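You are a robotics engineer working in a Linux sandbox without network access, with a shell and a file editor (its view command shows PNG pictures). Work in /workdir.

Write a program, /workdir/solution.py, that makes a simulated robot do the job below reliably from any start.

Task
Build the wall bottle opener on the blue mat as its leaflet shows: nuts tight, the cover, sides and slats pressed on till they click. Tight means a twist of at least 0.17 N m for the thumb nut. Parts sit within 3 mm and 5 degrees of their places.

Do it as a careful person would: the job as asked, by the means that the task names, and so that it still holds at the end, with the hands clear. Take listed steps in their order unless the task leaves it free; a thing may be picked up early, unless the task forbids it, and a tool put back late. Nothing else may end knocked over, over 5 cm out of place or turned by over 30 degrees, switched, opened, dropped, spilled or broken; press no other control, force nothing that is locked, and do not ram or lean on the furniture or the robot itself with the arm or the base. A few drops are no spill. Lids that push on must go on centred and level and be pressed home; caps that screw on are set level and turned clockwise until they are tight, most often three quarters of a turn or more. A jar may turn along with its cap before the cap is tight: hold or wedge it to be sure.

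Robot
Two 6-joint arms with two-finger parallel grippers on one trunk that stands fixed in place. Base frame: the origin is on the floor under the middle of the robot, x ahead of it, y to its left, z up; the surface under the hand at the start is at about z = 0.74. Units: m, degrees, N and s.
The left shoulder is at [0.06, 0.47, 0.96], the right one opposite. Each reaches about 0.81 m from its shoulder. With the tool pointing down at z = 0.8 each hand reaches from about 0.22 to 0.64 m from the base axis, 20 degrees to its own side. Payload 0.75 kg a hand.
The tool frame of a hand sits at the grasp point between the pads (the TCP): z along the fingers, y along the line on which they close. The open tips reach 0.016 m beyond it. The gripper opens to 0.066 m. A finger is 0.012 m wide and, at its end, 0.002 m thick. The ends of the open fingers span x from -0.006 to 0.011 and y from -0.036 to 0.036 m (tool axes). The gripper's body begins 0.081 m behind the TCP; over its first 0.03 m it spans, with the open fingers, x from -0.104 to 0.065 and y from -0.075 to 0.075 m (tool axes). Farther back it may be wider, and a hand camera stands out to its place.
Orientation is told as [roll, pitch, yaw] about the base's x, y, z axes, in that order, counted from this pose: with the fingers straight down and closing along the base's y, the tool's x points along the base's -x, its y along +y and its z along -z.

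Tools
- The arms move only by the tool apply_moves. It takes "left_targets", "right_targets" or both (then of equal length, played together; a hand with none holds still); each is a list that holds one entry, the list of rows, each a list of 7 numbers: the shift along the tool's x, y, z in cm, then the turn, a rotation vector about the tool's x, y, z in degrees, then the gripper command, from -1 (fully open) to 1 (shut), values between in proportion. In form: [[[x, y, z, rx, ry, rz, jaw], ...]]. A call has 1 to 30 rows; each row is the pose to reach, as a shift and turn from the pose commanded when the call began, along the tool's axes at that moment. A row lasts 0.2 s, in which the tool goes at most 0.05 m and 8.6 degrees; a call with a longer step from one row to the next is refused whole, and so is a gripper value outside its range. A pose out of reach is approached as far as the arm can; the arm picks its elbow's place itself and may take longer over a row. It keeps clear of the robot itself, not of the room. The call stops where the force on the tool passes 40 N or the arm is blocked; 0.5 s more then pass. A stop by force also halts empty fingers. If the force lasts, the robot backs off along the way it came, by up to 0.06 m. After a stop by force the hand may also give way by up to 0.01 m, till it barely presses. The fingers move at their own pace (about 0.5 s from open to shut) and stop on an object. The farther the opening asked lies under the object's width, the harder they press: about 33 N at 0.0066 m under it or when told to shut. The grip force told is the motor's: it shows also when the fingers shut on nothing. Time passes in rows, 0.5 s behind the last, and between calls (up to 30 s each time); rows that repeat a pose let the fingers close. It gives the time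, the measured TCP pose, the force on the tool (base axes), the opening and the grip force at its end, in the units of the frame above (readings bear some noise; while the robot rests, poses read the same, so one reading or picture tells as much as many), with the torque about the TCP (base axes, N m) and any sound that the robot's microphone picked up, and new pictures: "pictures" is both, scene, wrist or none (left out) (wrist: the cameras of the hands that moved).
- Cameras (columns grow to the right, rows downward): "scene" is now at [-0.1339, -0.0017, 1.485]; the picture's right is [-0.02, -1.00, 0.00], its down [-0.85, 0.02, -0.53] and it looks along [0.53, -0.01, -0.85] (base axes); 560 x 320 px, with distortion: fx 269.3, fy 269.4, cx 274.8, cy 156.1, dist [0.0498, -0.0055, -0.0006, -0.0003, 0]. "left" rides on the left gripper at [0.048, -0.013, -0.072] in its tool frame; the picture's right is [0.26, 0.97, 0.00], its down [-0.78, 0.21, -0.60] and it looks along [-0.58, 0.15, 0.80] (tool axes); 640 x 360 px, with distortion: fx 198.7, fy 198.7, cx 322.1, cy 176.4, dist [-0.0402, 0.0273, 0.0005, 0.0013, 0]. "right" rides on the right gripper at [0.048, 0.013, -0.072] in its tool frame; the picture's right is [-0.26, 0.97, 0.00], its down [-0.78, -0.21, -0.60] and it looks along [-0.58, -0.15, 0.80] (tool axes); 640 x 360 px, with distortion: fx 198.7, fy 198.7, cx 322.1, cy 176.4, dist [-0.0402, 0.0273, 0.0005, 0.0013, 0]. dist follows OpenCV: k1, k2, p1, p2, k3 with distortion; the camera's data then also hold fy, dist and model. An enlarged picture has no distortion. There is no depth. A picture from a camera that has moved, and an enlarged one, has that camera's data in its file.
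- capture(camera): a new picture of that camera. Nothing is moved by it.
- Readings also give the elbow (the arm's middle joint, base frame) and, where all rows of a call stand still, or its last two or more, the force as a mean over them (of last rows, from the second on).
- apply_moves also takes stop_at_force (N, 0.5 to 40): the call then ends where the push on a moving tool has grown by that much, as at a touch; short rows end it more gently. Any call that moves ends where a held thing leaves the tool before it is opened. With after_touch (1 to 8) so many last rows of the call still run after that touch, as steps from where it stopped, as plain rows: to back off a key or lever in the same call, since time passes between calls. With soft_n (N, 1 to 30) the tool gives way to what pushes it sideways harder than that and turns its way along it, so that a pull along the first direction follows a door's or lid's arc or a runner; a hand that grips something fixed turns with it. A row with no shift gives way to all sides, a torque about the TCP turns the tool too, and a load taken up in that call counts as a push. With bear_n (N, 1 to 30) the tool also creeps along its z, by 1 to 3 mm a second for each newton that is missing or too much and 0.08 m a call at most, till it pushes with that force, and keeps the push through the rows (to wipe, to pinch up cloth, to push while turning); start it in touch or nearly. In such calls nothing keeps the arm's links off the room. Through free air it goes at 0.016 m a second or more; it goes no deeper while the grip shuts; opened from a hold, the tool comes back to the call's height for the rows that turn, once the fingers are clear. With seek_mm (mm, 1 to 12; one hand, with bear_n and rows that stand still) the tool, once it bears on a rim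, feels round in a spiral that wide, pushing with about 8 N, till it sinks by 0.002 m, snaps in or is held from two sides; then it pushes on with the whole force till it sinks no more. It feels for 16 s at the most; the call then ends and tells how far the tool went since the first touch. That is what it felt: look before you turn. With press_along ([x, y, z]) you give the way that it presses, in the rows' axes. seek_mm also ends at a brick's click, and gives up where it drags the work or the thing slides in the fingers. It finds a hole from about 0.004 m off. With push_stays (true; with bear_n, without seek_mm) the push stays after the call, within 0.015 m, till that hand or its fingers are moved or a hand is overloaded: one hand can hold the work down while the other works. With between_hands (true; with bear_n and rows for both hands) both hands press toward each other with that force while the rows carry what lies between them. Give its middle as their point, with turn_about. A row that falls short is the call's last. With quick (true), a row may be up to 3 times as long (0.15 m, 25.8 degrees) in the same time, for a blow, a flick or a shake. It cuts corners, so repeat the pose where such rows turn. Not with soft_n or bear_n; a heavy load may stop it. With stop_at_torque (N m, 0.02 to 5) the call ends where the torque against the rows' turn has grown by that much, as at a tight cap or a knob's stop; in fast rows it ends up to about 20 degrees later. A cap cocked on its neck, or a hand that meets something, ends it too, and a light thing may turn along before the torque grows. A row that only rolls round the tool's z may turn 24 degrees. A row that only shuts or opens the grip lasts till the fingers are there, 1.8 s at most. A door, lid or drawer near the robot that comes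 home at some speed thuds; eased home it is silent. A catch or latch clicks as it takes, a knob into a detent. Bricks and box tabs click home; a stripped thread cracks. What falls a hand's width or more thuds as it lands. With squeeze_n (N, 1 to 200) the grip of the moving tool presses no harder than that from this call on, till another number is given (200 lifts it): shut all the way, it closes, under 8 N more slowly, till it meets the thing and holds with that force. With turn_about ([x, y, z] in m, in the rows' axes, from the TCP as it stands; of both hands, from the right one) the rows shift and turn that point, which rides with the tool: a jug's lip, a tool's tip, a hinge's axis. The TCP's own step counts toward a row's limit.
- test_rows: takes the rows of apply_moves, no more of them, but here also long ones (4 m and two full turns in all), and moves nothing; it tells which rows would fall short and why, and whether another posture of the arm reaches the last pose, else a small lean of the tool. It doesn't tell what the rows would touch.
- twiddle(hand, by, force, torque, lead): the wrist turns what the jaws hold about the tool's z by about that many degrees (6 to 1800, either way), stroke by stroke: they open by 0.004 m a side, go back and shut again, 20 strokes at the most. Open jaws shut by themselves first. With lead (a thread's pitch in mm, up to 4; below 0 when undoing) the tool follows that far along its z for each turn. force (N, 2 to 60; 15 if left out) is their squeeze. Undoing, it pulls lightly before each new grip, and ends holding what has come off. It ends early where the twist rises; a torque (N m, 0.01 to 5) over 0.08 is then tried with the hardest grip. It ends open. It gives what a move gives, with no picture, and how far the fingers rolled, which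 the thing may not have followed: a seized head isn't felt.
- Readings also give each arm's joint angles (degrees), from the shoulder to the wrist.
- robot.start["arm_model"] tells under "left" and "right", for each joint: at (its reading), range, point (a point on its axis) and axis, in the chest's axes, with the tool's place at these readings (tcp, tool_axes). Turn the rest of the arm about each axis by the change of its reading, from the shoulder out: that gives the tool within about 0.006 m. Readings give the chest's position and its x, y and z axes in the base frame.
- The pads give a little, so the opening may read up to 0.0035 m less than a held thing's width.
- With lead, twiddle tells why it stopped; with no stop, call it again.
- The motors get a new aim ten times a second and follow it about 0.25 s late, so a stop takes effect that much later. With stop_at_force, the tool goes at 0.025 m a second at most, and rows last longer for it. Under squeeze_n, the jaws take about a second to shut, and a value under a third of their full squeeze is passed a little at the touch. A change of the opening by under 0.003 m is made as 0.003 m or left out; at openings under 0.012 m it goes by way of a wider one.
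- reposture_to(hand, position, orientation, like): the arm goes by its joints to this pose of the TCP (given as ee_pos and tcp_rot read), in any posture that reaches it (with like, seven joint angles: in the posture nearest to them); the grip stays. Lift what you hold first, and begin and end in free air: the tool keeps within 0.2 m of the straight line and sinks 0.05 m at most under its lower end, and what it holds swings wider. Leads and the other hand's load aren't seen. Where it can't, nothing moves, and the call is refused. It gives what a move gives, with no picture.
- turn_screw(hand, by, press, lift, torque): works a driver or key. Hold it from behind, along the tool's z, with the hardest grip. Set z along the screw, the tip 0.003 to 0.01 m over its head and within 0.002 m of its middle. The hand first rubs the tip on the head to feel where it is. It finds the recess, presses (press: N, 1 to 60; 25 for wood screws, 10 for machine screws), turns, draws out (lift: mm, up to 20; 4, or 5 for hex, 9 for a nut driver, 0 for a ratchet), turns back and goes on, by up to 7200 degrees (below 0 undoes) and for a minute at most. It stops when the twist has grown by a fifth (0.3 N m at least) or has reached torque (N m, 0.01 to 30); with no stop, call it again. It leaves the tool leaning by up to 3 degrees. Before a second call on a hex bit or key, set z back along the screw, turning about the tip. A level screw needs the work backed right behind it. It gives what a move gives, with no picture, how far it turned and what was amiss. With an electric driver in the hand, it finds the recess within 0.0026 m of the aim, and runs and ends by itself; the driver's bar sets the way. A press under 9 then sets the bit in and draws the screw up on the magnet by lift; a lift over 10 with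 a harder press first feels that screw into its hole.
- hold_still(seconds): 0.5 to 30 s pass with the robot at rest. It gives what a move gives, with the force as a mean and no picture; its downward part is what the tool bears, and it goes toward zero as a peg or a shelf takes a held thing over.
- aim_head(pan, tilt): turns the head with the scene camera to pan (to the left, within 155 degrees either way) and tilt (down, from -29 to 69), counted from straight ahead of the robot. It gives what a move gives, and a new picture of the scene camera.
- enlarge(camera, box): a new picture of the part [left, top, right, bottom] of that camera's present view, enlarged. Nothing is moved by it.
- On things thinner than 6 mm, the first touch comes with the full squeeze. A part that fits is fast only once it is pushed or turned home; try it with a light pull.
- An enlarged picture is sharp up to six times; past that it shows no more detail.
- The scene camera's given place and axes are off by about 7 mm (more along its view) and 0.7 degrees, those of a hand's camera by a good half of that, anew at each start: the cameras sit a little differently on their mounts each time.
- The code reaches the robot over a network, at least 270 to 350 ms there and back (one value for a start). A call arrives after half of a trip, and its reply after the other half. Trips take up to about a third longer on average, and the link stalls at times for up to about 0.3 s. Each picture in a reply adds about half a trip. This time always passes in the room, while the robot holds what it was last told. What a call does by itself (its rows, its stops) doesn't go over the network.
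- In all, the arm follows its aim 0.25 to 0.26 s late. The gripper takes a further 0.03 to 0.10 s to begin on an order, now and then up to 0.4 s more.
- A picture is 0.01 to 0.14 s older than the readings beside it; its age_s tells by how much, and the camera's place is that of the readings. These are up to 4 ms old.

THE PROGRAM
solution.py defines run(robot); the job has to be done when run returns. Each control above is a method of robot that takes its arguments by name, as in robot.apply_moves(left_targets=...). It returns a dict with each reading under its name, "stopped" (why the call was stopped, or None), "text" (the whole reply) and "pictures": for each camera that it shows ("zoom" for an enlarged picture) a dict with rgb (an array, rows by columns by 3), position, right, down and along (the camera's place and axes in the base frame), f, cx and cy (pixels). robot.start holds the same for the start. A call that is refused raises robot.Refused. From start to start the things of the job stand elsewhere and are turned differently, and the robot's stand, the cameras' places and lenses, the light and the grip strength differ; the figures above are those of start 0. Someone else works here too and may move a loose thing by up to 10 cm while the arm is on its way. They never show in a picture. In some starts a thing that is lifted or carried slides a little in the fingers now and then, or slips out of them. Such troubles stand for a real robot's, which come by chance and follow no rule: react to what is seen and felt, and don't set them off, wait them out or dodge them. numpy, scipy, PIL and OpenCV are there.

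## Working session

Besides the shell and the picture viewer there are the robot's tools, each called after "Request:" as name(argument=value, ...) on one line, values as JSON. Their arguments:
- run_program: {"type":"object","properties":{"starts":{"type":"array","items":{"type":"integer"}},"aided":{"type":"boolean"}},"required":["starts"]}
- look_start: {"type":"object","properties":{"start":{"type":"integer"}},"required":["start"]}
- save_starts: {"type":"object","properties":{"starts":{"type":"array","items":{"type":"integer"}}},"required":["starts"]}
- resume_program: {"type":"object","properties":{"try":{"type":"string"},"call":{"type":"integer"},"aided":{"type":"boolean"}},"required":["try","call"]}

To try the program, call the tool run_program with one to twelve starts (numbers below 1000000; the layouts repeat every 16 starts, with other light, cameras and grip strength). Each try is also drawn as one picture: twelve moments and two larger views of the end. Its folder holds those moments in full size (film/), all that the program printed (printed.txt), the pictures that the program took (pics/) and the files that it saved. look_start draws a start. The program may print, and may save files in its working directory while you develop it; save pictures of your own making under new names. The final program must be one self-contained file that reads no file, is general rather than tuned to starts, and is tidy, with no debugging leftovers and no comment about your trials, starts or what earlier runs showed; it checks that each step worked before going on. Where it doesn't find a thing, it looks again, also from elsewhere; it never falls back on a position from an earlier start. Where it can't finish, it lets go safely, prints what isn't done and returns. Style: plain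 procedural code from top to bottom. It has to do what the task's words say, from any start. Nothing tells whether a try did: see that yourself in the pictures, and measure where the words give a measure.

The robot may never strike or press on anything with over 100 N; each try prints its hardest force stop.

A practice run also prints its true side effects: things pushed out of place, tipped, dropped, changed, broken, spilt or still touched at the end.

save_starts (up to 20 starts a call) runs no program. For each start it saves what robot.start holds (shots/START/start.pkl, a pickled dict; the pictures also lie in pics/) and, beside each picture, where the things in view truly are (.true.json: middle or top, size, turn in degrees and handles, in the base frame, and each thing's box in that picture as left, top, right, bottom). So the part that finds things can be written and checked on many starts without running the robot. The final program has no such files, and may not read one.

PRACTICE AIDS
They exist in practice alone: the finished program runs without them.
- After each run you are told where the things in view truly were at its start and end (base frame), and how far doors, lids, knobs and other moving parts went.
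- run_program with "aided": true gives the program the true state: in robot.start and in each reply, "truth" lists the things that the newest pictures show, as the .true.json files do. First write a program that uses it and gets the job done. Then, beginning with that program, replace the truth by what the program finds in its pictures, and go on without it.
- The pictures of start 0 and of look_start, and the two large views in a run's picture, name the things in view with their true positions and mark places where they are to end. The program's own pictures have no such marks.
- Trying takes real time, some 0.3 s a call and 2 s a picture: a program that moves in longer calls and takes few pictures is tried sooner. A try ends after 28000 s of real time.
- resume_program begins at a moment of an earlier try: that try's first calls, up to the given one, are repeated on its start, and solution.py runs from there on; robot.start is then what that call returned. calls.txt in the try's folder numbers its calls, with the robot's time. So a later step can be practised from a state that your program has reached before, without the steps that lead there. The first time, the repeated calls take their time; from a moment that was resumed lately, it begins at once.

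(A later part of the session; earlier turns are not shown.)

Request:
run_program(starts=[60,49,55,48,51,56,59,61,62,63,76,52], aided=true)

```text
start 60: the program ran to its end; ended at 1994 s after 1156 calls; force stops 0; side effects: none; picture: runs/038_start60/film.png
truly, at the start (base frame, m): back board middle [0.561, -0.073, 0.766], turned -91.0 degrees; pale plinth middle [0.32, 0.085, 0.757], turned -90.0 degrees; cast opener middle [0.426, 0.084, 0.762], turned -20.0 degrees; crate bottom middle [0.413, -0.06, 0.771], turned -90.0 degrees; magnet slug middle [0.463, -0.114, 0.752], turned 91.0 degrees; thumb nut middle [0.656, 0.173, 0.75], turned 96.0 degrees; crate side middle [0.313, -0.06, 0.777], turned -90.0 degrees; crate slat middle [0.363, -0.165, 0.757], turned -90.0 degrees; thumb nut middle [0.56, 0.142, 0.75], turned 36.0 degrees; crate side middle [0.363, -0.06, 0.777], turned -90.0 degrees; crate slat middle [0.363, -0.235, 0.757], turned -90.0 degrees; magnet cover middle [0.492, -0.304, 0.753], turned -120.0 degrees; end panel middle [0.505, 0.204, 0.874], turned 0.0 degrees; end panel middle [0.505, 0.268, 0.874], turned 0.0 degrees; long divider middle [0.335, 0.307, 0.786], turned -90.0 degrees; short divider middle [0.505, 0.333, 0.781], turned 0.0 degrees
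truly, at the end (base frame, m): back board middle [0.528, -0.06, 0.766], turned -87.0 degrees; pale plinth middle [0.522, 0.029, 0.767], turned -87.0 degrees; cast opener middle [0.523, 0.029, 0.782], turned -87.0 degrees; crate bottom middle [0.534, -0.207, 0.778], turned -177.0 degrees; thumb nut middle [0.521, 0.075, 0.787], turned 71.0 degrees; crate side middle [0.49, -0.17, 0.783], turned -88.0 degrees; crate slat middle [0.534, -0.197, 0.809], turned 93.0 degrees; thumb nut middle [0.525, -0.015, 0.787], turned -77.0 degrees; crate side middle [0.576, -0.166, 0.783], turned -87.0 degrees; crate slat middle [0.531, -0.139, 0.809], turned -88.0 degrees; magnet cover middle [0.528, -0.076, 0.775], turned -166.0 degrees; long divider middle [0.335, 0.307, 0.786], turned -90.0 degrees; handle bar middle [0.295, 0.598, 0.761], turned -90.0 degrees; top rail middle [0.35, 0.598, 0.757], turned -90.0 degrees; end panel middle [0.505, 0.268, 0.874], turned 0.0 degrees; short divider middle [0.505, 0.393, 0.781], turned 0.0 degrees
0 plinth True 252s; 1 opener True 216s; 2 nut True 983s; 3 nut True 720s; 4 slug True 103s; 5 cover True 69s; 6 bottom True 75s; 7 side True 228s; 8 side True 84s; 9 slat True 61s; 10 slat True 596s; cpu 133 rss 569

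start 49: the program ran to its end; ended at 1200 s after 673 calls; force stops 0; side effects: none; picture: runs/038_start49/film.png
truly, at the start (base frame, m): back board middle [0.535, 0.14, 0.766], turned -90.0 degrees; pale plinth middle [0.32, 0.285, 0.757], turned -90.0 degrees; cast opener middle [0.391, 0.263, 0.762], turned -87.0 degrees; crate bottom middle [0.413, 0.14, 0.771], turned -90.0 degrees; magnet slug middle [0.406, -0.085, 0.75], turned -113.0 degrees; thumb nut middle [0.49, 0.344, 0.75], turned 98.0 degrees; crate side middle [0.313, 0.14, 0.777], turned -90.0 degrees; crate slat middle [0.358, 0.019, 0.757], turned -90.0 degrees; thumb nut middle [0.56, 0.352, 0.75], turned 90.0 degrees; crate side middle [0.363, 0.14, 0.777], turned -90.0 degrees; crate slat middle [0.363, -0.035, 0.757], turned -90.0 degrees; magnet cover middle [0.538, -0.087, 0.753], turned -105.0 degrees; end panel middle [0.505, 0.405, 0.874], turned 0.0 degrees; end panel middle [0.505, 0.468, 0.874], turned 0.0 degrees; long divider middle [0.335, 0.508, 0.786], turned -90.0 degrees; short divider middle [0.505, 0.533, 0.781], turned 0.0 degrees
truly, at the end (base frame, m): back board middle [0.535, 0.14, 0.766], turned -89.0 degrees; pale plinth middle [0.534, 0.23, 0.767], turned 90.0 degrees; cast opener middle [0.534, 0.23, 0.782], turned -89.0 degrees; thumb nut middle [0.535, 0.185, 0.787], turned -43.0 degrees; crate side middle [0.493, 0.031, 0.783], turned -89.0 degrees; crate slat middle [0.537, 0.003, 0.809], turned -89.0 degrees; thumb nut middle [0.533, 0.275, 0.787], turned 54.0 degrees; crate side middle [0.579, 0.032, 0.783], turned -89.0 degrees; crate slat middle [0.536, 0.061, 0.809], turned -89.0 degrees; magnet cover middle [0.535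, 0.124, 0.775], turned -6.0 degrees; long divider middle [0.335, 0.508, 0.786], turned -90.0 degrees; end panel middle [0.505, 0.405, 0.874], turned 0.0 degrees; end panel middle [0.505, 0.468, 0.874], turned 0.0 degrees; short divider middle [0.505, 0.533, 0.781], turned 0.0 degrees; short divider middle [0.505, 0.593, 0.781], turned 0.0 degrees
0 plinth True 125s; 1 opener True 98s; 2 nut True 618s; 3 nut True 576s; 4 slug True 101s; 5 cover True 195s; 6 bottom True 87s; 7 side True 131s; 8 side True 75s; 9 slat True 102s; 10 slat True 80s; cpu 62 rss 199

start 55: the program ran to its end; ended at 1362 s after 752 calls; force stops 0; side effects: none; picture: runs/038_start55/film.png
truly, at the start (base frame, m): back board middle [0.585, 0.09, 0.766], turned -90.0 degrees; pale plinth middle [0.37, 0.235, 0.757], turned -90.0 degrees; cast opener middle [0.453, 0.235, 0.762], turned -90.0 degrees; crate bottom middle [0.463, 0.09, 0.771], turned -90.0 degrees; magnet slug middle [0.544, -0.113, 0.75], turned -148.0 degrees; thumb nut middle [0.423, 0.325, 0.75], turned 100.0 degrees; crate side middle [0.363, 0.09, 0.777], turned -90.0 degrees; crate slat middle [0.412, -0.003, 0.757], turned -89.0 degrees; thumb nut middle [0.514, 0.292, 0.75], turned 165.0 degrees; crate side middle [0.413, 0.09, 0.777], turned -90.0 degrees; crate slat middle [0.411, -0.089, 0.757], turned -91.0 degrees; magnet cover middle [0.617, -0.148, 0.753], turned -79.0 degrees; end panel middle [0.555, 0.355, 0.874], turned 0.0 degrees; end panel middle [0.555, 0.418, 0.874], turned 0.0 degrees; long divider middle [0.385, 0.458, 0.786], turned -90.0 degrees; short divider middle [0.555, 0.483, 0.781], turned 0.0 degrees
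truly, at the end (base frame, m): back board middle [0.585, 0.09, 0.766], turned -90.0 degrees; pale plinth middle [0.586, 0.179, 0.767], turned 89.0 degrees; cast opener middle [0.586, 0.179, 0.782], turned -91.0 degrees; thumb nut middle [0.586, 0.225, 0.787], turned -6.0 degrees; crate side middle [0.627, -0.019, 0.783], turned -91.0 degrees; crate slat middle [0.584, 0.011, 0.809], turned -91.0 degrees; thumb nut middle [0.585, 0.135, 0.787], turned 44.0 degrees; crate side middle [0.541, -0.018, 0.783], turned -91.0 degrees; crate slat middle [0.584, -0.047, 0.809], turned -91.0 degrees; magnet cover middle [0.585, 0.074, 0.775], turned 30.0 degrees; long divider middle [0.385, 0.458, 0.786], turned -90.0 degrees; end panel middle [0.555, 0.418, 0.874], turned 0.0 degrees; end panel middle [0.555, 0.355, 0.874], turned 0.0 degrees; short divider middle [0.555, 0.483, 0.781], turned 0.0 degrees; short divider middle [0.555, 0.543, 0.781], turned 0.0 degrees
0 plinth True 149s; 1 opener True 97s; 2 nut True 620s; 3 nut True 649s; 4 slug True 167s; 5 cover True 115s; 6 bottom True 88s; 7 side True 324s; 8 side True 85s; 9 slat True 74s; 10 slat True 69s; cpu 82 rss 192

start 48: the program ran to its end; ended at 1263 s after 726 calls; force stops 0; side effects: none; picture: runs/038_start48/film.png
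truly, at the start (base frame, m): back board middle [0.535, 0.04, 0.766], turned -90.0 degrees; pale plinth middle [0.32, 0.185, 0.757], turned -90.0 degrees; cast opener middle [0.394, 0.183, 0.762], turned -89.0 degrees; crate bottom middle [0.413, 0.04, 0.771], turned -90.0 degrees; magnet slug middle [0.259, 0.128, 0.75], turned -24.0 degrees; thumb nut middle [0.632, 0.212, 0.75], turned -102.0 degrees; crate side middle [0.313, 0.04, 0.777], turned -90.0 degrees; crate slat middle [0.358, -0.044, 0.757], turned -86.0 degrees; thumb nut middle [0.525, 0.255, 0.75], turned -102.0 degrees; crate side middle [0.363, 0.04, 0.777], turned -90.0 degrees; crate slat middle [0.36, -0.14, 0.757], turned -90.0 degrees; magnet cover middle [0.601, -0.193, 0.753], turned 38.0 degrees; end panel middle [0.505, 0.304, 0.874], turned 0.0 degrees; end panel middle [0.505, 0.368, 0.874], turned 0.0 degrees; long divider middle [0.335, 0.407, 0.786], turned -90.0 degrees; short divider middle [0.505, 0.433, 0.781], turned 0.0 degrees
truly, at the end (base frame, m): back board middle [0.536, 0.039, 0.766], turned -90.0 degrees; pale plinth middle [0.536, 0.129, 0.767], turned 90.0 degrees; cast opener middle [0.535, 0.129, 0.782], turned -90.0 degrees; crate bottom middle [0.537, -0.108, 0.778], turned -180.0 degrees; thumb nut middle [0.536, 0.084, 0.787], turned 148.0 degrees; crate side middle [0.58, -0.069, 0.783], turned -90.0 degrees; crate slat middle [0.537, -0.098, 0.809], turned -90.0 degrees; thumb nut middle [0.535, 0.174, 0.787], turned -154.0 degrees; crate side middle [0.494, -0.069, 0.783], turned -90.0 degrees; crate slat middle [0.537, -0.04, 0.809], turned -89.0 degrees; magnet cover middle [0.536, 0.023, 0.775], turned 82.0 degrees; long divider middle [0.335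, 0.407, 0.786], turned -90.0 degrees; end panel middle [0.505, 0.368, 0.874], turned 0.0 degrees; end panel middle [0.505, 0.304, 0.874], turned 0.0 degrees; short divider middle [0.505, 0.433, 0.781], turned 0.0 degrees; short divider middle [0.505, 0.493, 0.781], turned 0.0 degrees
0 plinth True 128s; 1 opener True 86s; 2 nut True 683s; 3 nut True 661s; 4 slug True 95s; 5 cover True 85s; 6 bottom True 73s; 7 side True 246s; 8 side True 103s; 9 slat True 77s; 10 slat True 64s; cpu 54 rss 203

start 51: the program ran to its end; ended at 1244 s after 678 calls; force stops 0; side effects: none; picture: runs/038_start51/film.png
truly, at the start (base frame, m): back board middle [0.535, 0.04, 0.766], turned -90.0 degrees; pale plinth middle [0.32, 0.185, 0.757], turned -90.0 degrees; cast opener middle [0.394, 0.166, 0.762], turned -85.0 degrees; crate bottom middle [0.413, 0.04, 0.771], turned -90.0 degrees; magnet slug middle [0.34, -0.203, 0.75], turned -97.0 degrees; thumb nut middle [0.479, 0.262, 0.75], turned -179.0 degrees; crate side middle [0.313, 0.04, 0.777], turned -90.0 degrees; crate slat middle [0.363, -0.057, 0.757], turned -93.0 degrees; thumb nut middle [0.59, 0.262, 0.75], turned -146.0 degrees; crate side middle [0.363, 0.04, 0.777], turned -90.0 degrees; crate slat middle [0.362, -0.138, 0.757], turned -90.0 degrees; magnet cover middle [0.482, -0.2, 0.753], turned 166.0 degrees; end panel middle [0.505, 0.304, 0.874], turned 0.0 degrees; end panel middle [0.505, 0.368, 0.874], turned 0.0 degrees; long divider middle [0.335, 0.407, 0.786], turned -90.0 degrees; short divider middle [0.505, 0.433, 0.781], turned 0.0 degrees
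truly, at the end (base frame, m): back board middle [0.535, 0.042, 0.766], turned -90.0 degrees; pale plinth middle [0.535, 0.133, 0.767], turned 89.0 degrees; cast opener middle [0.536, 0.132, 0.782], turned -90.0 degrees; crate bottom middle [0.536, -0.105, 0.778], turned 180.0 degrees; thumb nut middle [0.535, 0.087, 0.787], turned 34.0 degrees; crate side middle [0.492, -0.066, 0.783], turned -90.0 degrees; crate slat middle [0.535, -0.037, 0.809], turned -90.0 degrees; thumb nut middle [0.535, 0.177, 0.787], turned 142.0 degrees; crate side middle [0.578, -0.066, 0.783], turned -90.0 degrees; crate slat middle [0.535, -0.095, 0.809], turned -90.0 degrees; magnet cover middle [0.535, 0.026, 0.775], turned -115.0 degrees; long divider middle [0.335, 0.407, 0.786], turned -90.0 degrees; end panel middle [0.505, 0.368, 0.874], turned 0.0 degrees; end panel middle [0.505, 0.304, 0.874], turned 0.0 degrees; short divider middle [0.505, 0.433, 0.781], turned 0.0 degrees; short divider middle [0.505, 0.493, 0.781], turned 0.0 degrees
0 plinth True 123s; 1 opener True 99s; 2 nut True 615s; 3 nut True 674s; 4 slug True 117s; 5 cover True 87s; 6 bottom True 69s; 7 side True 165s; 8 side True 177s; 9 slat True 71s; 10 slat True 82s; cpu 76 rss 192

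start 56: the program ran to its end; ended at 1390 s after 778 calls; force stops 3, the hardest at 40 N; side effects: none; picture: runs/038_start56/film.png
truly, at the start (base frame, m): back board middle [0.535, 0.14, 0.766], turned -90.0 degrees; pale plinth middle [0.32, 0.285, 0.757], turned -90.0 degrees; cast opener middle [0.388, 0.266, 0.762], turned -85.0 degrees; crate bottom middle [0.413, 0.14, 0.771], turned -90.0 degrees; magnet slug middle [0.51, -0.077, 0.75], turned -80.0 degrees; thumb nut middle [0.265, 0.128, 0.75], turned -154.0 degrees; crate side middle [0.313, 0.14, 0.777], turned -90.0 degrees; crate slat middle [0.363, 0.023, 0.757], turned -85.0 degrees; thumb nut middle [0.575, 0.356, 0.75], turned 55.0 degrees; crate side middle [0.363, 0.14, 0.777], turned -90.0 degrees; crate slat middle [0.359, -0.044, 0.757], turned -88.0 degrees; magnet cover middle [0.574, -0.09, 0.753], turned 66.0 degrees; end panel middle [0.505, 0.405, 0.874], turned 0.0 degrees; end panel middle [0.505, 0.468, 0.874], turned 0.0 degrees; long divider middle [0.335, 0.508, 0.786], turned -90.0 degrees; short divider middle [0.505, 0.533, 0.781], turned 0.0 degrees
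truly, at the end (base frame, m): back board middle [0.537, 0.138, 0.766], turned -90.0 degrees; pale plinth middle [0.536, 0.228, 0.767], turned 90.0 degrees; cast opener middle [0.536, 0.228, 0.782], turned -90.0 degrees; crate bottom middle [0.538, -0.009, 0.778], turned 0.0 degrees; thumb nut middle [0.537, 0.183, 0.787], turned -68.0 degrees; crate side middle [0.494, 0.029, 0.783], turned 90.0 degrees; crate slat middle [0.538, 0.001, 0.809], turned -90.0 degrees; thumb nut middle [0.536, 0.273, 0.787], turned -14.0 degrees; crate side middle [0.58, 0.03, 0.783], turned -90.0 degrees; crate slat middle [0.537, 0.059, 0.809], turned -90.0 degrees; magnet cover middle [0.537, 0.122, 0.775], turned -152.0 degrees; long divider middle [0.335, 0.508, 0.786], turned -90.0 degrees; end panel middle [0.505, 0.405, 0.874], turned 0.0 degrees; end panel middle [0.505, 0.468, 0.874], turned 0.0 degrees; short divider middle [0.505, 0.533, 0.781], turned 0.0 degrees; short divider middle [0.505, 0.593, 0.781], turned 0.0 degrees
0 plinth True 141s; 1 opener True 117s; 2 nut True 577s; 3 nut True 896s; 4 slug True 54s; 5 cover True 126s; 6 bottom True 72s; 7 side True 260s; 8 side True 95s; 9 slat True 66s; 10 slat True 64s; cpu 62 rss 192

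start 59: the program ran to its end; ended at 1356 s after 757 calls; force stops 0; side effects: none; picture: runs/038_start59/film.png
truly, at the start (base frame, m): back board middle [0.535, 0.14, 0.766], turned -90.0 degrees; pale plinth middle [0.32, 0.285, 0.757], turned -90.0 degrees; cast opener middle [0.384, 0.268, 0.762], turned -91.0 degrees; crate bottom middle [0.413, 0.14, 0.771], turned -90.0 degrees; magnet slug middle [0.591, -0.093, 0.75], turned -132.0 degrees; thumb nut middle [0.646, 0.33, 0.75], turned -170.0 degrees; crate side middle [0.313, 0.14, 0.777], turned -90.0 degrees; crate slat middle [0.363, 0.055, 0.757], turned -92.0 degrees; thumb nut middle [0.545, 0.362, 0.75], turned 158.0 degrees; crate side middle [0.363, 0.14, 0.777], turned -90.0 degrees; crate slat middle [0.367, -0.033, 0.757], turned -90.0 degrees; magnet cover middle [0.536, -0.1, 0.753], turned -133.0 degrees; end panel middle [0.505, 0.405, 0.874], turned 0.0 degrees; end panel middle [0.505, 0.468, 0.874], turned 0.0 degrees; long divider middle [0.335, 0.508, 0.786], turned -90.0 degrees; short divider middle [0.505, 0.533, 0.781], turned 0.0 degrees
truly, at the end (base frame, m): back board middle [0.536, 0.141, 0.766], turned -91.0 degrees; pale plinth middle [0.538, 0.232, 0.767], turned 89.0 degrees; cast opener middle [0.538, 0.232, 0.782], turned -91.0 degrees; crate bottom middle [0.534, -0.006, 0.778], turned -1.0 degrees; thumb nut middle [0.537, 0.186, 0.787], turned 53.0 degrees; crate side middle [0.491, 0.034, 0.783], turned 89.0 degrees; crate slat middle [0.533, 0.004, 0.809], turned -91.0 degrees; thumb nut middle [0.538, 0.276, 0.787], turned 115.0 degrees; crate side middle [0.577, 0.033, 0.783], turned -90.0 degrees; crate slat middle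 [0.534, 0.062, 0.809], turned -91.0 degrees; magnet cover middle [0.535, 0.125, 0.775], turned -28.0 degrees; long divider middle [0.335, 0.508, 0.786], turned -90.0 degrees; end panel middle [0.505, 0.405, 0.874], turned 0.0 degrees; end panel middle [0.505, 0.468, 0.874], turned 0.0 degrees; short divider middle [0.505, 0.533, 0.781], turned 0.0 degrees; short divider middle [0.505, 0.593, 0.781], turned 0.0 degrees
0 plinth True 141s; 1 opener True 109s; 2 nut True 663s; 3 nut True 627s; 4 slug True 200s; 5 cover True 130s; 6 bottom True 99s; 7 side True 222s; 8 side True 204s; 9 slat True 84s; 10 slat True 62s; cpu 73 rss 199

start 61: the program ran to its end; ended at 1183 s after 652 calls; force stops 0; side effects: none; picture: runs/038_start61/film.png
truly, at the start (base frame, m): back board middle [0.535, 0.04, 0.766], turned -90.0 degrees; pale plinth middle [0.32, 0.185, 0.757], turned -90.0 degrees; cast opener middle [0.399, 0.166, 0.762], turned -89.0 degrees; crate bottom middle [0.413, 0.04, 0.771], turned -90.0 degrees; magnet slug middle [0.363, -0.197, 0.75], turned 6.0 degrees; thumb nut middle [0.513, 0.255, 0.75], turned 122.0 degrees; crate side middle [0.313, 0.04, 0.777], turned -90.0 degrees; crate slat middle [0.361, -0.074, 0.757], turned -91.0 degrees; thumb nut middle [0.621, 0.256, 0.75], turned 96.0 degrees; crate side middle [0.363, 0.04, 0.777], turned -90.0 degrees; crate slat middle [0.363, -0.135, 0.757], turned -90.0 degrees; magnet cover middle [0.522, -0.182, 0.753], turned 179.0 degrees; end panel middle [0.505, 0.304, 0.874], turned 0.0 degrees; end panel middle [0.505, 0.368, 0.874], turned 0.0 degrees; long divider middle [0.335, 0.407, 0.786], turned -90.0 degrees; short divider middle [0.505, 0.433, 0.781],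 turned 0.0 degrees
truly, at the end (base frame, m): back board middle [0.534, 0.043, 0.766], turned -90.0 degrees; pale plinth middle [0.534, 0.133, 0.767], turned 90.0 degrees; cast opener middle [0.534, 0.132, 0.782], turned -91.0 degrees; crate bottom middle [0.533, -0.104, 0.778], turned 180.0 degrees; thumb nut middle [0.534, 0.088, 0.787], turned -30.0 degrees; crate side middle [0.491, -0.065, 0.783], turned -91.0 degrees; crate slat middle [0.533, -0.094, 0.809], turned -90.0 degrees; thumb nut middle [0.534, 0.178, 0.787], turned 31.0 degrees; crate side middle [0.577, -0.066, 0.783], turned -90.0 degrees; crate slat middle [0.534, -0.036, 0.809], turned -90.0 degrees; magnet cover middle [0.534, 0.027, 0.775], turned -129.0 degrees; long divider middle [0.335, 0.407, 0.786], turned -90.0 degrees; end panel middle [0.505, 0.368, 0.874], turned 0.0 degrees; end panel middle [0.505, 0.304, 0.874], turned 0.0 degrees; short divider middle [0.505, 0.433, 0.781], turned 0.0 degrees; short divider middle [0.505, 0.493, 0.781], turned 0.0 degrees
0 plinth True 140s; 1 opener True 89s; 2 nut True 610s; 3 nut True 644s; 4 slug True 125s; 5 cover True 83s; 6 bottom True 72s; 7 side True 128s; 8 side True 102s; 9 slat True 95s; 10 slat True 97s; cpu 64 rss 198

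start 62: the program ran to its end; ended at 815 s after 343 calls; force stops 0; side effects: none; picture: runs/038_start62/film.png
truly, at the start (base frame, m): back board middle [0.535, 0.04, 0.766], turned -90.0 degrees; pale plinth middle [0.32, 0.185, 0.757], turned -90.0 degrees; cast opener middle [0.395, 0.173, 0.762], turned -103.0 degrees; crate bottom middle [0.413, 0.04, 0.771], turned -90.0 degrees; magnet slug middle [0.355, -0.197, 0.75], turned -122.0 degrees; thumb nut middle [0.503, 0.261, 0.75], turned 108.0 degrees; crate side middle [0.313, 0.04, 0.777], turned -90.0 degrees; crate slat middle [0.363, -0.052, 0.757], turned -86.0 degrees; thumb nut middle [0.68, 0.319, 0.75], turned -52.0 degrees; crate side middle [0.363, 0.04, 0.777], turned -90.0 degrees; crate slat middle [0.359, -0.105, 0.757], turned -90.0 degrees; magnet cover middle [0.599, -0.174, 0.753], turned -32.0 degrees; end panel middle [0.505, 0.304, 0.874], turned 0.0 degrees; end panel middle [0.505, 0.368, 0.874], turned 0.0 degrees; long divider middle [0.335, 0.407, 0.786], turned -90.0 degrees; short divider middle [0.505, 0.433, 0.781], turned 0.0 degrees
truly, at the end (base frame, m): back board middle [0.535, 0.042, 0.766], turned -90.0 degrees; pale plinth middle [0.535, 0.132, 0.767], turned 90.0 degrees; cast opener middle [0.535, 0.132, 0.782], turned -90.0 degrees; crate bottom middle [0.413, 0.04, 0.771], turned -90.0 degrees; magnet slug middle [0.355, -0.197, 0.75], turned -122.0 degrees; thumb nut middle [0.534, 0.177, 0.787], turned 40.0 degrees; crate side middle [0.313, 0.04, 0.777], turned -90.0 degrees; crate slat middle [0.363, -0.052, 0.757], turned -86.0 degrees; thumb nut middle [0.412, 0.186, 0.756], turned -42.0 degrees; crate side middle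 [0.363, 0.04, 0.777], turned -90.0 degrees; crate slat middle [0.359, -0.105, 0.757], turned -90.0 degrees; magnet cover middle [0.599, -0.174, 0.753], turned -32.0 degrees; long divider middle [0.335, 0.407, 0.786], turned -90.0 degrees; end panel middle [0.505, 0.368, 0.874], turned 0.0 degrees; end panel middle [0.505, 0.304, 0.874], turned 0.0 degrees; short divider middle [0.505, 0.433, 0.781], turned 0.0 degrees
0 plinth True 134s; 1 opener True 103s; 2 nut True 912s; 3 nut False 430s; cpu 284 rss 1448

start 63: the program ran to its end; ended at 1304 s after 724 calls; force stops 0; side effects: none; picture: runs/038_start63/film.png
truly, at the start (base frame, m): back board middle [0.535, -0.01, 0.766], turned -90.0 degrees; pale plinth middle [0.315, 0.135, 0.757], turned -90.0 degrees; cast opener middle [0.393, 0.135, 0.762], turned -91.0 degrees; crate bottom middle [0.413, -0.01, 0.771], turned -90.0 degrees; magnet slug middle [0.45, -0.063, 0.751], turned 165.0 degrees; thumb nut middle [0.514, 0.201, 0.75], turned 90.0 degrees; crate side middle [0.313, -0.01, 0.777], turned -90.0 degrees; crate slat middle [0.36, -0.104, 0.757], turned -80.0 degrees; thumb nut middle [0.573, 0.201, 0.75], turned 88.0 degrees; crate side middle [0.363, -0.01, 0.777], turned -90.0 degrees; crate slat middle [0.363, -0.185, 0.757], turned -90.0 degrees; magnet cover middle [0.484, -0.229, 0.753], turned 35.0 degrees; end panel middle [0.505, 0.254, 0.874], turned 0.0 degrees; end panel middle [0.505, 0.318, 0.874], turned 0.0 degrees; long divider middle [0.335, 0.357, 0.786], turned -90.0 degrees; short divider middle [0.505, 0.383, 0.781], turned 0.0 degrees
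truly, at the end (base frame, m): back board middle [0.534, -0.009, 0.766], turned -91.0 degrees; pale plinth middle [0.535, 0.08, 0.767], turned -90.0 degrees; cast opener middle [0.535, 0.081, 0.782], turned -90.0 degrees; crate bottom middle [0.532, -0.156, 0.778], turned 179.0 degrees; thumb nut middle [0.536, 0.126, 0.787], turned 26.0 degrees; crate side middle [0.49, -0.117, 0.783], turned -91.0 degrees; crate slat middle [0.532, -0.146, 0.809], turned -91.0 degrees; thumb nut middle [0.535, 0.036, 0.787], turned -52.0 degrees; crate side middle [0.576, -0.118, 0.783], turned -91.0 degrees; crate slat middle [0.533, -0.088, 0.809], turned 89.0 degrees; magnet cover middle [0.534, -0.025, 0.775], turned 93.0 degrees; long divider middle [0.335, 0.357, 0.786], turned -90.0 degrees; end panel middle [0.505, 0.318, 0.874], turned 0.0 degrees; end panel middle [0.505, 0.254, 0.874], turned 0.0 degrees; handle bar middle [0.295, 0.648, 0.761], turned -90.0 degrees; short divider middle [0.505, 0.443, 0.781], turned 0.0 degrees
0 plinth True 137s; 1 opener True 98s; 2 nut True 665s; 3 nut True 737s; 4 slug True 108s; 5 cover True 99s; 6 bottom True 83s; 7 side True 115s; 8 side True 149s; 9 slat True 77s; 10 slat True 138s; cpu 83 rss 193

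start 76: the program ran to its end; ended at 1650 s after 935 calls; force stops 0; side effects: none; picture: runs/038_start76/film.png
truly, at the start (base frame, m): back board middle [0.561, -0.073, 0.766], turned -91.0 degrees; pale plinth middle [0.32, 0.085, 0.757], turned -90.0 degrees; cast opener middle [0.426, 0.084, 0.762], turned -19.0 degrees; crate bottom middle [0.413, -0.06, 0.771], turned -90.0 degrees; magnet slug middle [0.463, -0.114, 0.752], turned 91.0 degrees; thumb nut middle [0.656, 0.174, 0.75], turned 96.0 degrees; crate side middle [0.313, -0.06, 0.777], turned -90.0 degrees; crate slat middle [0.363, -0.165, 0.757], turned -90.0 degrees; thumb nut middle [0.56, 0.142, 0.75], turned 36.0 degrees; crate side middle [0.363, -0.06, 0.777], turned -90.0 degrees; crate slat middle [0.363, -0.235, 0.757], turned -90.0 degrees; magnet cover middle [0.493, -0.304, 0.753], turned -120.0 degrees; end panel middle [0.505, 0.205, 0.874], turned 0.0 degrees; long divider middle [0.335, 0.308, 0.786], turned -90.0 degrees; end panel middle [0.505, 0.268, 0.874], turned 0.0 degrees; short divider middle [0.505, 0.333, 0.781], turned 0.0 degrees
truly, at the end (base frame, m): back board middle [0.521, -0.06, 0.766], turned -85.0 degrees; pale plinth middle [0.512, 0.03, 0.767], turned -85.0 degrees; cast opener middle [0.512, 0.03, 0.782], turned -85.0 degrees; crate bottom middle [0.535, -0.206, 0.778], turned -175.0 degrees; magnet slug middle [0.522, -0.076, 0.772], turned 126.0 degrees; thumb nut middle [0.508, 0.075, 0.787], turned 72.0 degrees; crate side middle [0.488, -0.171, 0.783], turned -85.0 degrees; crate slat middle [0.533, -0.196, 0.809], turned 95.0 degrees; thumb nut middle [0.516, -0.015, 0.787], turned -84.0 degrees; crate side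 middle [0.573, -0.163, 0.783], turned -85.0 degrees; crate slat middle [0.528, -0.138, 0.809], turned -85.0 degrees; magnet cover middle [0.522, -0.076, 0.775], turned -174.0 degrees; long divider middle [0.335, 0.308, 0.786], turned -90.0 degrees; handle bar middle [0.295, 0.598, 0.761], turned -90.0 degrees; top rail middle [0.35, 0.598, 0.757], turned -90.0 degrees; end panel middle [0.505, 0.268, 0.874], turned 0.0 degrees
0 plinth True 256s; 1 opener True 241s; 2 nut True 962s; 3 nut True 716s; 4 slug True 173s; 5 cover True 104s; 6 bottom True 85s; 7 side True 176s; 8 side True 102s; 9 slat True 64s; 10 slat True 59s; cpu 149 rss 563

start 52: the program ran to its end; ended at 1632 s after 877 calls; force stops 0; side effects: none; picture: runs/038_start52/film.png
truly, at the start (base frame, m): back board middle [0.571, -0.033, 0.766], turned -93.0 degrees; pale plinth middle [0.37, 0.135, 0.757], turned -90.0 degrees; cast opener middle [0.453, 0.135, 0.762], turned -90.0 degrees; crate bottom middle [0.463, -0.01, 0.771], turned -90.0 degrees; magnet slug middle [0.423, -0.243, 0.75], turned -46.0 degrees; thumb nut middle [0.52, 0.181, 0.75], turned 158.0 degrees; crate side middle [0.363, -0.01, 0.777], turned -90.0 degrees; crate slat middle [0.413, -0.102, 0.757], turned -84.0 degrees; thumb nut middle [0.661, 0.188, 0.75], turned -49.0 degrees; crate side middle [0.413, -0.01, 0.777], turned -90.0 degrees; crate slat middle [0.412, -0.185, 0.757], turned -90.0 degrees; magnet cover middle [0.561, -0.251, 0.753], turned -58.0 degrees; end panel middle [0.555, 0.254, 0.874], turned 0.0 degrees; long divider middle [0.385, 0.357, 0.786], turned -90.0 degrees; end panel middle [0.555, 0.318, 0.874], turned 0.0 degrees
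truly, at the end (base frame, m): back board middle [0.576, -0.013, 0.766], turned -86.0 degrees; pale plinth middle [0.57, 0.077, 0.767], turned -86.0 degrees; cast opener middle [0.57, 0.076, 0.782], turned -87.0 degrees; crate bottom middle [0.586, -0.16, 0.778], turned -176.0 degrees; thumb nut middle [0.573, 0.031, 0.787], turned 4.0 degrees; crate side middle [0.541, -0.124, 0.783], turned -87.0 degrees; crate slat middle [0.586, -0.15, 0.809], turned -86.0 degrees; thumb nut middle [0.567, 0.121, 0.787], turned -105.0 degrees; crate side middle [0.626, -0.118, 0.783], turned -86.0 degrees; crate slat middle [0.582, -0.092, 0.809], turned -86.0 degrees; magnet cover middle [0.577, -0.029, 0.775], turned 1.0 degrees; long divider middle [0.385, 0.357, 0.786], turned -90.0 degrees; handle bar middle [0.345, 0.648, 0.761], turned -90.0 degrees; end panel middle [0.555, 0.318, 0.874], turned 0.0 degrees; top rail middle [0.4, 0.648, 0.757], turned -90.0 degrees; end panel middle [0.555, 0.254, 0.874], turned 0.0 degrees
0 plinth True 194s; 1 opener True 100s; 2 nut True 963s; 3 nut True 906s; 4 slug True 96s; 5 cover True 84s; 6 bottom True 87s; 7 side True 220s; 8 side True 103s; 9 slat True 68s; 10 slat True 113s; cpu 145 rss 595
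```

```bash
cd /workdir; grep -v '  bear\|stroke\|pull' runs/038_start62/log.txt | cut -c1-190 | sed -n '20,140p'
```

```text
 #70 L12 ok x1 m0.73 brd 0.77/311 cam 1.0/0.2 opener 0.80/354 true [-131. -138.   20.] err [-1.1  1.1  0.1] tilt 0/0
#77 L13 ok x1 m0.72 brd 0.59/274 cam 0.8/0.1 opener 0.79/383 true [-76. -32.  71.] err [-0.7  0.3  0.5] tilt 1/1 at [ 13.2 -31.8  31.   -0.4   0.5   0.6]
#78 lower_onto
 #81 L14 ok x1 m0.81 brd 0.78/256 cam 0.7/0.3 opener 0.85/389 true [-92.   0.  62.] err [0.2 0.3 0.5] tilt 3/3 at [-2.3  0.3 22.   0.1  2.9 -0.1]
 #87 L15 ok x1 m0.78 brd 0.62/314 cam 0.6/0.3 opener 0.84/370 true [-91.  -0.  44.] err [ 1.  -0.3  0.3] tilt 1/1 at [-0.  -0.8  3.8 -0.7  0.2  0.3]
#87 push_down
#92 L16 ok x1 m0.75 brd 0.73/458 cam 0.2/0.1 opener 0.82/359 true [-91.  -0.  40.] err [ 0.9 -0.   0.1] tilt 0/0
#92 over place [-0.28  0.22 -0.21] [-0.57  0.09 -0.6 ]
#92 PLAN nut ('rest', 'left', 0.0, -8, array([ 1., -1., 12.]))
#92 take_hold
 #97 L17 ok x1 m0.73 brd 0.00/0 cam 0.5/0.1 nut 0.74/198 true [-273.  153.    8.] err [-2.1 -0.6 -0.2] tilt 0/0
#101 put_down
 #106 L18 BAD x5 m0.62 brd 0.75/146 cam 0.8/0.1 nut 0.31/187 true [-144. -125.   52.] err [ 0.3  1.2 -1.2] tilt 1/65 at [-0.4  1.6 39.8  0.5 -0.   0.1]
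 #108 L19 BAD x5 m0.62 brd 0.77/146 cam 0.4/0.2 nut 0.39/183 true [-143. -125.   53.] err [-0.1  1.6 -1.5] tilt 0/65 at [-0.5  2.  40.3  0.3 -0.1 -0.1]
#108 put_down FALSE
#108 FAILED nut
#108 free_hand
 #108 put_down
  #112 L20 BAD x5 m0.60 brd 0.87/50 cam 1.2/0.7 nut 0.36/189 true [-143. -122.   50.] err [ 0.7 -1.7 -0.2] tilt 1/66 at [   1.3    1.5   39.1    1.9    0.6 -166. ]
  #114 L21 BAD x5 m0.60 brd 0.90/49 cam 2.7/0.4 nut 0.40/195 true [-144. -122.   50.] err [ 1.1 -2.6  0.5] tilt 1/66 at [   1.9    0.7   41.2    2.2    0.3 -166.1]
 #114 put_down FALSE
#117 free_hand FALSE
#117 survey
#124 PLAN nut ('fit', 'left', 0.5, 25, array([-0.,  0., 12.]))
#124 take_hold
 #128 L22 BAD x5 m0.54 brd 0.66/128 cam 0.8/0.7 nut 0.40/243 true [-145. -117.   14.] err [-2.1 -1.  -2.7] tilt 0/90
#128 take_hold FALSE
#128 FAILED nut
#128 survey
#135 PLAN nut ('fit', 'left', 0.5, 15, array([-0.,  0., 12.]))
#135 take_hold
 #139 L23 BAD x5 m0.63 brd 0.74/226 cam 2.2/0.7 nut 0.37/232 true [-145. -117.   14.] err [-0.5 -1.1 -2.7] tilt 0/90
#139 take_hold FALSE
#139 FAILED nut
#139 survey
 #148 L24 ok x1 m0.76 brd 0.80/204 cam 2.1/0.6 
#148 PLAN nut ('fit', 'left', 4.1, 40, array([ 0., -0., 12.]))
#148 take_hold
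 #151 L25 ok x1 m0.75 brd 0.86/42 cam 2.5/0.2 nut 0.73/255 true [-218.  -25.    8.] err [-0.   0.1  0. ] tilt 0/0
#160 L26 ok x5 m0.67 brd 0.49/226 cam 0.7/0.3 nut 0.83/242 true [-133.   -1.   79.] err [ 0.3 -0.4  0.5] tilt 0/0 at [ 1.1 -2.3 34.   0.2 -0.3  0.7]
#161 lower_onto
 #164 L27 ok x5 m0.69 brd 0.43/235 cam 0.3/0.1 nut 0.87/242 true [-136.    0.   65.] err [ 0.9 -0.2 -0.1] tilt 0/0 at [ 0.   0.2 19.4 -0.   0.1  0.2]
 #169 L28 ok x5 m0.68 brd 0.35/188 cam 0.6/0.1 nut 0.86/242 true [-135.    0.   51.] err [ 0.7 -0.3  0.4] tilt 1/0 at [ 0.5 -0.4  5.9  0.3  0.3 -0. ]
#169 catch_thread
#176 push_down
#181 L29 ok x1 m0.73 brd 0.72/334 cam 0.8/0.6 nut 0.81/257 true [-135.   -1.   51.] err [0.6 0.5 0.6] tilt 0/0
#181 over place [-0.06 -0.56  6.17] [-0.13 -0.65  6.05]
#181 screw_tight
 #184 L30 ok x4 m0.71 brd 0.55/134 cam 1.4/0.3 nut 0.69/228 true [-135.   -1.   51.] err [ 0.1  0.5 -0.6] tilt 1/0
 #184 over place [-0.09 -0.04  4.94] [-0.21 -0.13  4.77]
 #204 L31 ok x1 m0.71 brd 0.56/114 cam 0.4/0.2 nut 0.74/252 true [-135.   -0.   50.] err [-0.3 -0.1 -0.6] tilt 0/0
 #204 over place [-0.36  0.35  3.93] [-0.42  0.35  3.87]
 #224 L32 ok x1 m0.72 brd 0.69/114 cam 0.2/0.1 nut 0.73/251 true [-135.   -0.   49.] err [ 0.1  0.7 -0.5] tilt 0/0
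 #224 over place [0.48 0.04 3.08] [ 0.37 -0.    2.94]
 #244 L33 ok x1 m0.72 brd 0.69/117 cam 0.3/0.1 nut 0.73/251 true [-135.   -1.   48.] err [-0.1  1.1 -1.1] tilt 0/0
 #244 over place [-0.18  0.19  1.43] [-0.21  0.18  1.38]
 #264 L34 ok x4 m0.70 brd 0.60/120 cam 0.3/0.0 nut 0.71/251 true [-135.    0.   46.] err [-0.1 -0.4 -0.4] tilt 0/0
 #264 over place [-0.34  0.25  0.15] [-0.38  0.19  0.07]
 #279 !! None stopped in row 4 (left hand): the torque grew by the amount asked; the commanded pose is now the measured one []
 #284 L35 ok x5 m0.70 brd 0.61/117 cam 0.3/0.0 nut 0.72/251 true [-135.    0.   45.] err [-0.1 -0.4 -0.2] tilt 0/0
 #284 over place [-0.31  0.25 -0.7 ] [-0.37  0.2  -0.78]
 #287 L36 ok x1 m0.73 brd 0.55/141 cam 0.4/0.1 nut 0.72/208 true [-135.    0.   45.] err [ 0.1 -0.5 -0.4] tilt 0/0
 #287 over place [-0.37  0.1  -0.9 ] [-0.42  0.09 -0.96]
#287 PLAN nut ('slide', 'left', 1.9, 15, array([-100.,   -0.,   28.]))
#287 slide_board
 #287 take_hold
  #290 L37 ok x1 m0.71 brd 0.75/217 cam 1.1/0.3 board 0.75/217 true [ 0.  0. 24.] err [-0.   0.   0.5] tilt 0/0
 #300 L38 ok x1 m0.73 brd 0.74/218 cam 0.3/0.2 board 0.74/218 true [ 0.  0. 24.] err [0.  0.  0.5] tilt 0/0
#300 PLAN nut None
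#300 FAILED nut
#300 survey
#307 PLAN nut ('fit', 'left', 0.8, 25, array([ 0., -0., 12.]))
#307 take_hold
 #311 L39 BAD x5 m0.55 brd 0.71/97 cam 1.4/0.3 nut 0.40/243 true [-144. -123.   14.] err [-3.6  0.3 -2.6] tilt 0/90
#311 take_hold FALSE
#311 FAILED nut
#311 survey
#318 PLAN nut ('fit', 'left', 0.8, 25, array([-0., -0., 12.]))
#318 take_hold
 #322 L40 BAD x5 m0.56 brd 0.75/94 cam 0.3/0.1 nut 0.39/245 true [-144. -123.   14.] err [-3.8  0.3 -2.7] tilt 0/90
#322 take_hold FALSE
#322 FAILED nut
#322 survey
#329 PLAN nut ('fit', 'left', 0.5, 20, array([-0.,  0., 12.]))
#329 take_hold
 #333 L41 BAD x5 m0.59 brd 0.68/104 cam 0.8/0.8 nut 0.45/210 true [-144. -123.   14.] err [-9.  18.  -2.5] tilt 0/90
#333 take_hold FALSE
#333 FAILED nut
#333 survey
 #342 L42 ok x1 m0.78 brd 0.81/184 cam 0.9/0.5 
#342 PLAN nut None
#342 FAILED nut
```

```bash
cd /workdir && for d in runs/038_start*; do echo == $d; grep 'FAILED\|FALSE\|BAD\|!! None [a-z]\|MISSING \[.[a-z]' $d/log.txt | grep -v 'torque\|twist' | cut -c1-170 | head -14; done
```

```text
== runs/038_start48
#143 lower_onto FALSE
== runs/038_start49
== runs/038_start51
#584 hook_into FALSE
== runs/038_start52
 #119 L20 BAD x5 m0.59 brd 0.66/410 cam 0.3/0.1 nut 0.42/251 true [-88. -97.  56.] err [ 2.2 -2.2 -1. ] tilt 1/12 at [-0.7  3.5 42.8  1.1  0.2 -0.5]
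 #121 L21 BAD x5 m0.59 brd 0.66/414 cam 0.2/0.1 nut 0.42/250 true [-88. -97.  56.] err [ 2.3 -2.  -1.2] tilt 1/12 at [-0.7  3.7 42.7  1.2  0.2 -0.6]
#121 put_down FALSE
#121 FAILED nut
  #126 L22 BAD x5 m0.47 brd 0.24/29 cam 18.9/3.1 nut 0.51/187 true [-199.  106.   46.] err [-0.1  1.4 -0. ] tilt 0/11
  #128 L23 BAD x5 m0.47 brd 0.28/29 cam 18.8/3.1 nut 0.50/189 true [-199.  106.   46.] err [-0.   1.6 -0. ] tilt 0/11
 #128 put_down FALSE
#131 free_hand FALSE
 #153 L25 BAD x5 m0.59 brd 0.68/371 cam 0.4/0.1 nut 0.38/255 true [-89. -98.  54.] err [ 3.8 -2.3 -1.9] tilt 0/12 at [ 0.3  0.6 40.4  0.2  0.2 -0.5]
 #155 L26 BAD x5 m0.61 brd 0.68/376 cam 0.1/0.1 nut 0.38/255 true [-88. -98.  54.] err [ 2.8 -1.9 -1.8] tilt 0/12 at [ 0.4  1.  40.3  0.3  0.2 -0.5]
#155 put_down FALSE
#155 FAILED nut
  #158 L27 BAD x5 m0.60 brd 0.66/360 cam 0.1/0.0 nut 0.39/242 true [-88. -98.  51.] err [ 3.1 -1.5 -2.1] tilt 0/12 at [ 0.6  1.5 37.1  0.4  0.2 -0.5]
  #160 L28 BAD x5 m0.61 brd 0.68/367 cam 0.1/0.0 nut 0.41/247 true [-88. -98.  50.] err [ 3.  -1.7 -1.1] tilt 0/12 at [ 0.4  1.3 37.1  0.3  0.2 -0.5]
== runs/038_start55
#105 !! None stopped in row 6 (left hand): the held thing left the tool; the commanded pose is now the measured one []
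#105 FAILED nut
#108 free_hand FALSE
== runs/038_start56
 #390 !! None stopped in row 15 (left hand): the held thing left the tool; the commanded pose is now the measured one []
 #414 !! None stopped in row 6 (left hand): the force on the tool passed its limit at 40 N (the readings are from after the stop); the commanded pose is now the measured 
 #418 !! None stopped in row 2 (left hand): the force on the tool passed its limit at 40 N (the readings are from after the stop); the commanded pose is now the measured 
 #422 !! None stopped in row 6 (left hand): the force on the tool passed its limit at 40 N (the readings are from after the stop); the commanded pose is now the measured 
 #429 !! None stopped in row 5 (left hand): the held thing left the tool; the commanded pose is now the measured one []
 #441 !! None stopped in row 12 (left hand): the held thing left the tool; the commanded pose is now the measured one []
 #463 !! None stopped in row 6 (left hand): the held thing left the tool; the commanded pose is now the measured one []
  #677 L79 BAD x5 m0.68 brd 0.48/130 cam 0.4/0.2 board 0.48/130 true [ 0.  0. 24.] err [0.  0.  0.5] tilt 0/0
 #677 slide_board FALSE
== runs/038_start59
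#660 hook_into FALSE
== runs/038_start60
#647 FAILED slug
#967 lower_onto FALSE
#1012 lower_onto FALSE
#1058 lower_onto FALSE
#1060 FAILED slat
#1129 lower_onto FALSE
== runs/038_start61
== runs/038_start62
 #106 L18 BAD x5 m0.62 brd 0.75/146 cam 0.8/0.1 nut 0.31/187 true [-144. -125.   52.] err [ 0.3  1.2 -1.2] tilt 1/65 at [-0.4  1.6 39.8  0.5 -0.   0.1]
 #108 L19 BAD x5 m0.62 brd 0.77/146 cam 0.4/0.2 nut 0.39/183 true [-143. -125.   53.] err [-0.1  1.6 -1.5] tilt 0/65 at [-0.5  2.  40.3  0.3 -0.1 -0.1]
#108 put_down FALSE
#108 FAILED nut
  #112 L20 BAD x5 m0.60 brd 0.87/50 cam 1.2/0.7 nut 0.36/189 true [-143. -122.   50.] err [ 0.7 -1.7 -0.2] tilt 1/66 at [   1.3    1.5   39.1    1.9    0.6 -166. ]
  #114 L21 BAD x5 m0.60 brd 0.90/49 cam 2.7/0.4 nut 0.40/195 true [-144. -122.   50.] err [ 1.1 -2.6  0.5] tilt 1/66 at [   1.9    0.7   41.2    2.2    0.3 -166.1]
 #114 put_down FALSE
#117 free_hand FALSE
 #128 L22 BAD x5 m0.54 brd 0.66/128 cam 0.8/0.7 nut 0.40/243 true [-145. -117.   14.] err [-2.1 -1.  -2.7] tilt 0/90
#128 take_hold FALSE
#128 FAILED nut
 #139 L23 BAD x5 m0.63 brd 0.74/226 cam 2.2/0.7 nut 0.37/232 true [-145. -117.   14.] err [-0.5 -1.1 -2.7] tilt 0/90
#139 take_hold FALSE
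#139 FAILED nut
== runs/038_start63
#103 !! None stopped in row 7 (left hand): the held thing left the tool; the commanded pose is now the measured one []
#103 FAILED nut
#106 free_hand FALSE
 #479 L52 BAD x5 m0.42 brd 0.91/170 cam 1.0/0.6 cover 0.11/311 true [228.  37.  11.] err [ -1.5 -86.   -0.4] tilt 0/0
#479 take_hold FALSE
#479 FAILED cover
== runs/038_start76
 #429 L45 BAD x5 m0.33 brd 0.86/3 cam 1.4/0.2 nut 0.20/199 true [-257.  -39.    8.] err [ 8.  72.5 -0.1] tilt 0/0
#429 take_hold FALSE
#429 FAILED nut
#623 FAILED slug
 #632 L62 BAD x5 m0.62 brd 0.73/320 cam 0.3/0.1 slug 0.35/244 true [ -9. -69.  10.] err [ -4.  -15.2  15.5] tilt 0/12
#632 take_hold FALSE
#632 FAILED slug
 #642 L63 BAD x5 m0.66 brd 0.80/190 cam 0.8/0.1 slug 0.33/192 true [ -9. -69.  10.] err [ -4.  -14.9  15.5] tilt 0/12
#642 take_hold FALSE
#642 FAILED slug
 #665 L66 BAD x5 m0.61 brd 0.72/392 cam 0.1/0.1 slug 0.39/270 true [17. -0. 41.] err [ 0.1  0.1 -0.3] tilt 0/0 at [-0.8 -1.  10.8 -0.4  0.4  0.1]
#665 lower_onto FALSE
 #699 L73 BAD x5 m0.52 brd 0.64/334 cam 0.3/0.1 cover 0.31/403 true [19. -1. 44.] err [ 0.3  0.6 -1. ] tilt 0/1 at [ 2.5 -2.6 10.2 -0.5 -0.  -0. ]
#699 lower_onto FALSE
```

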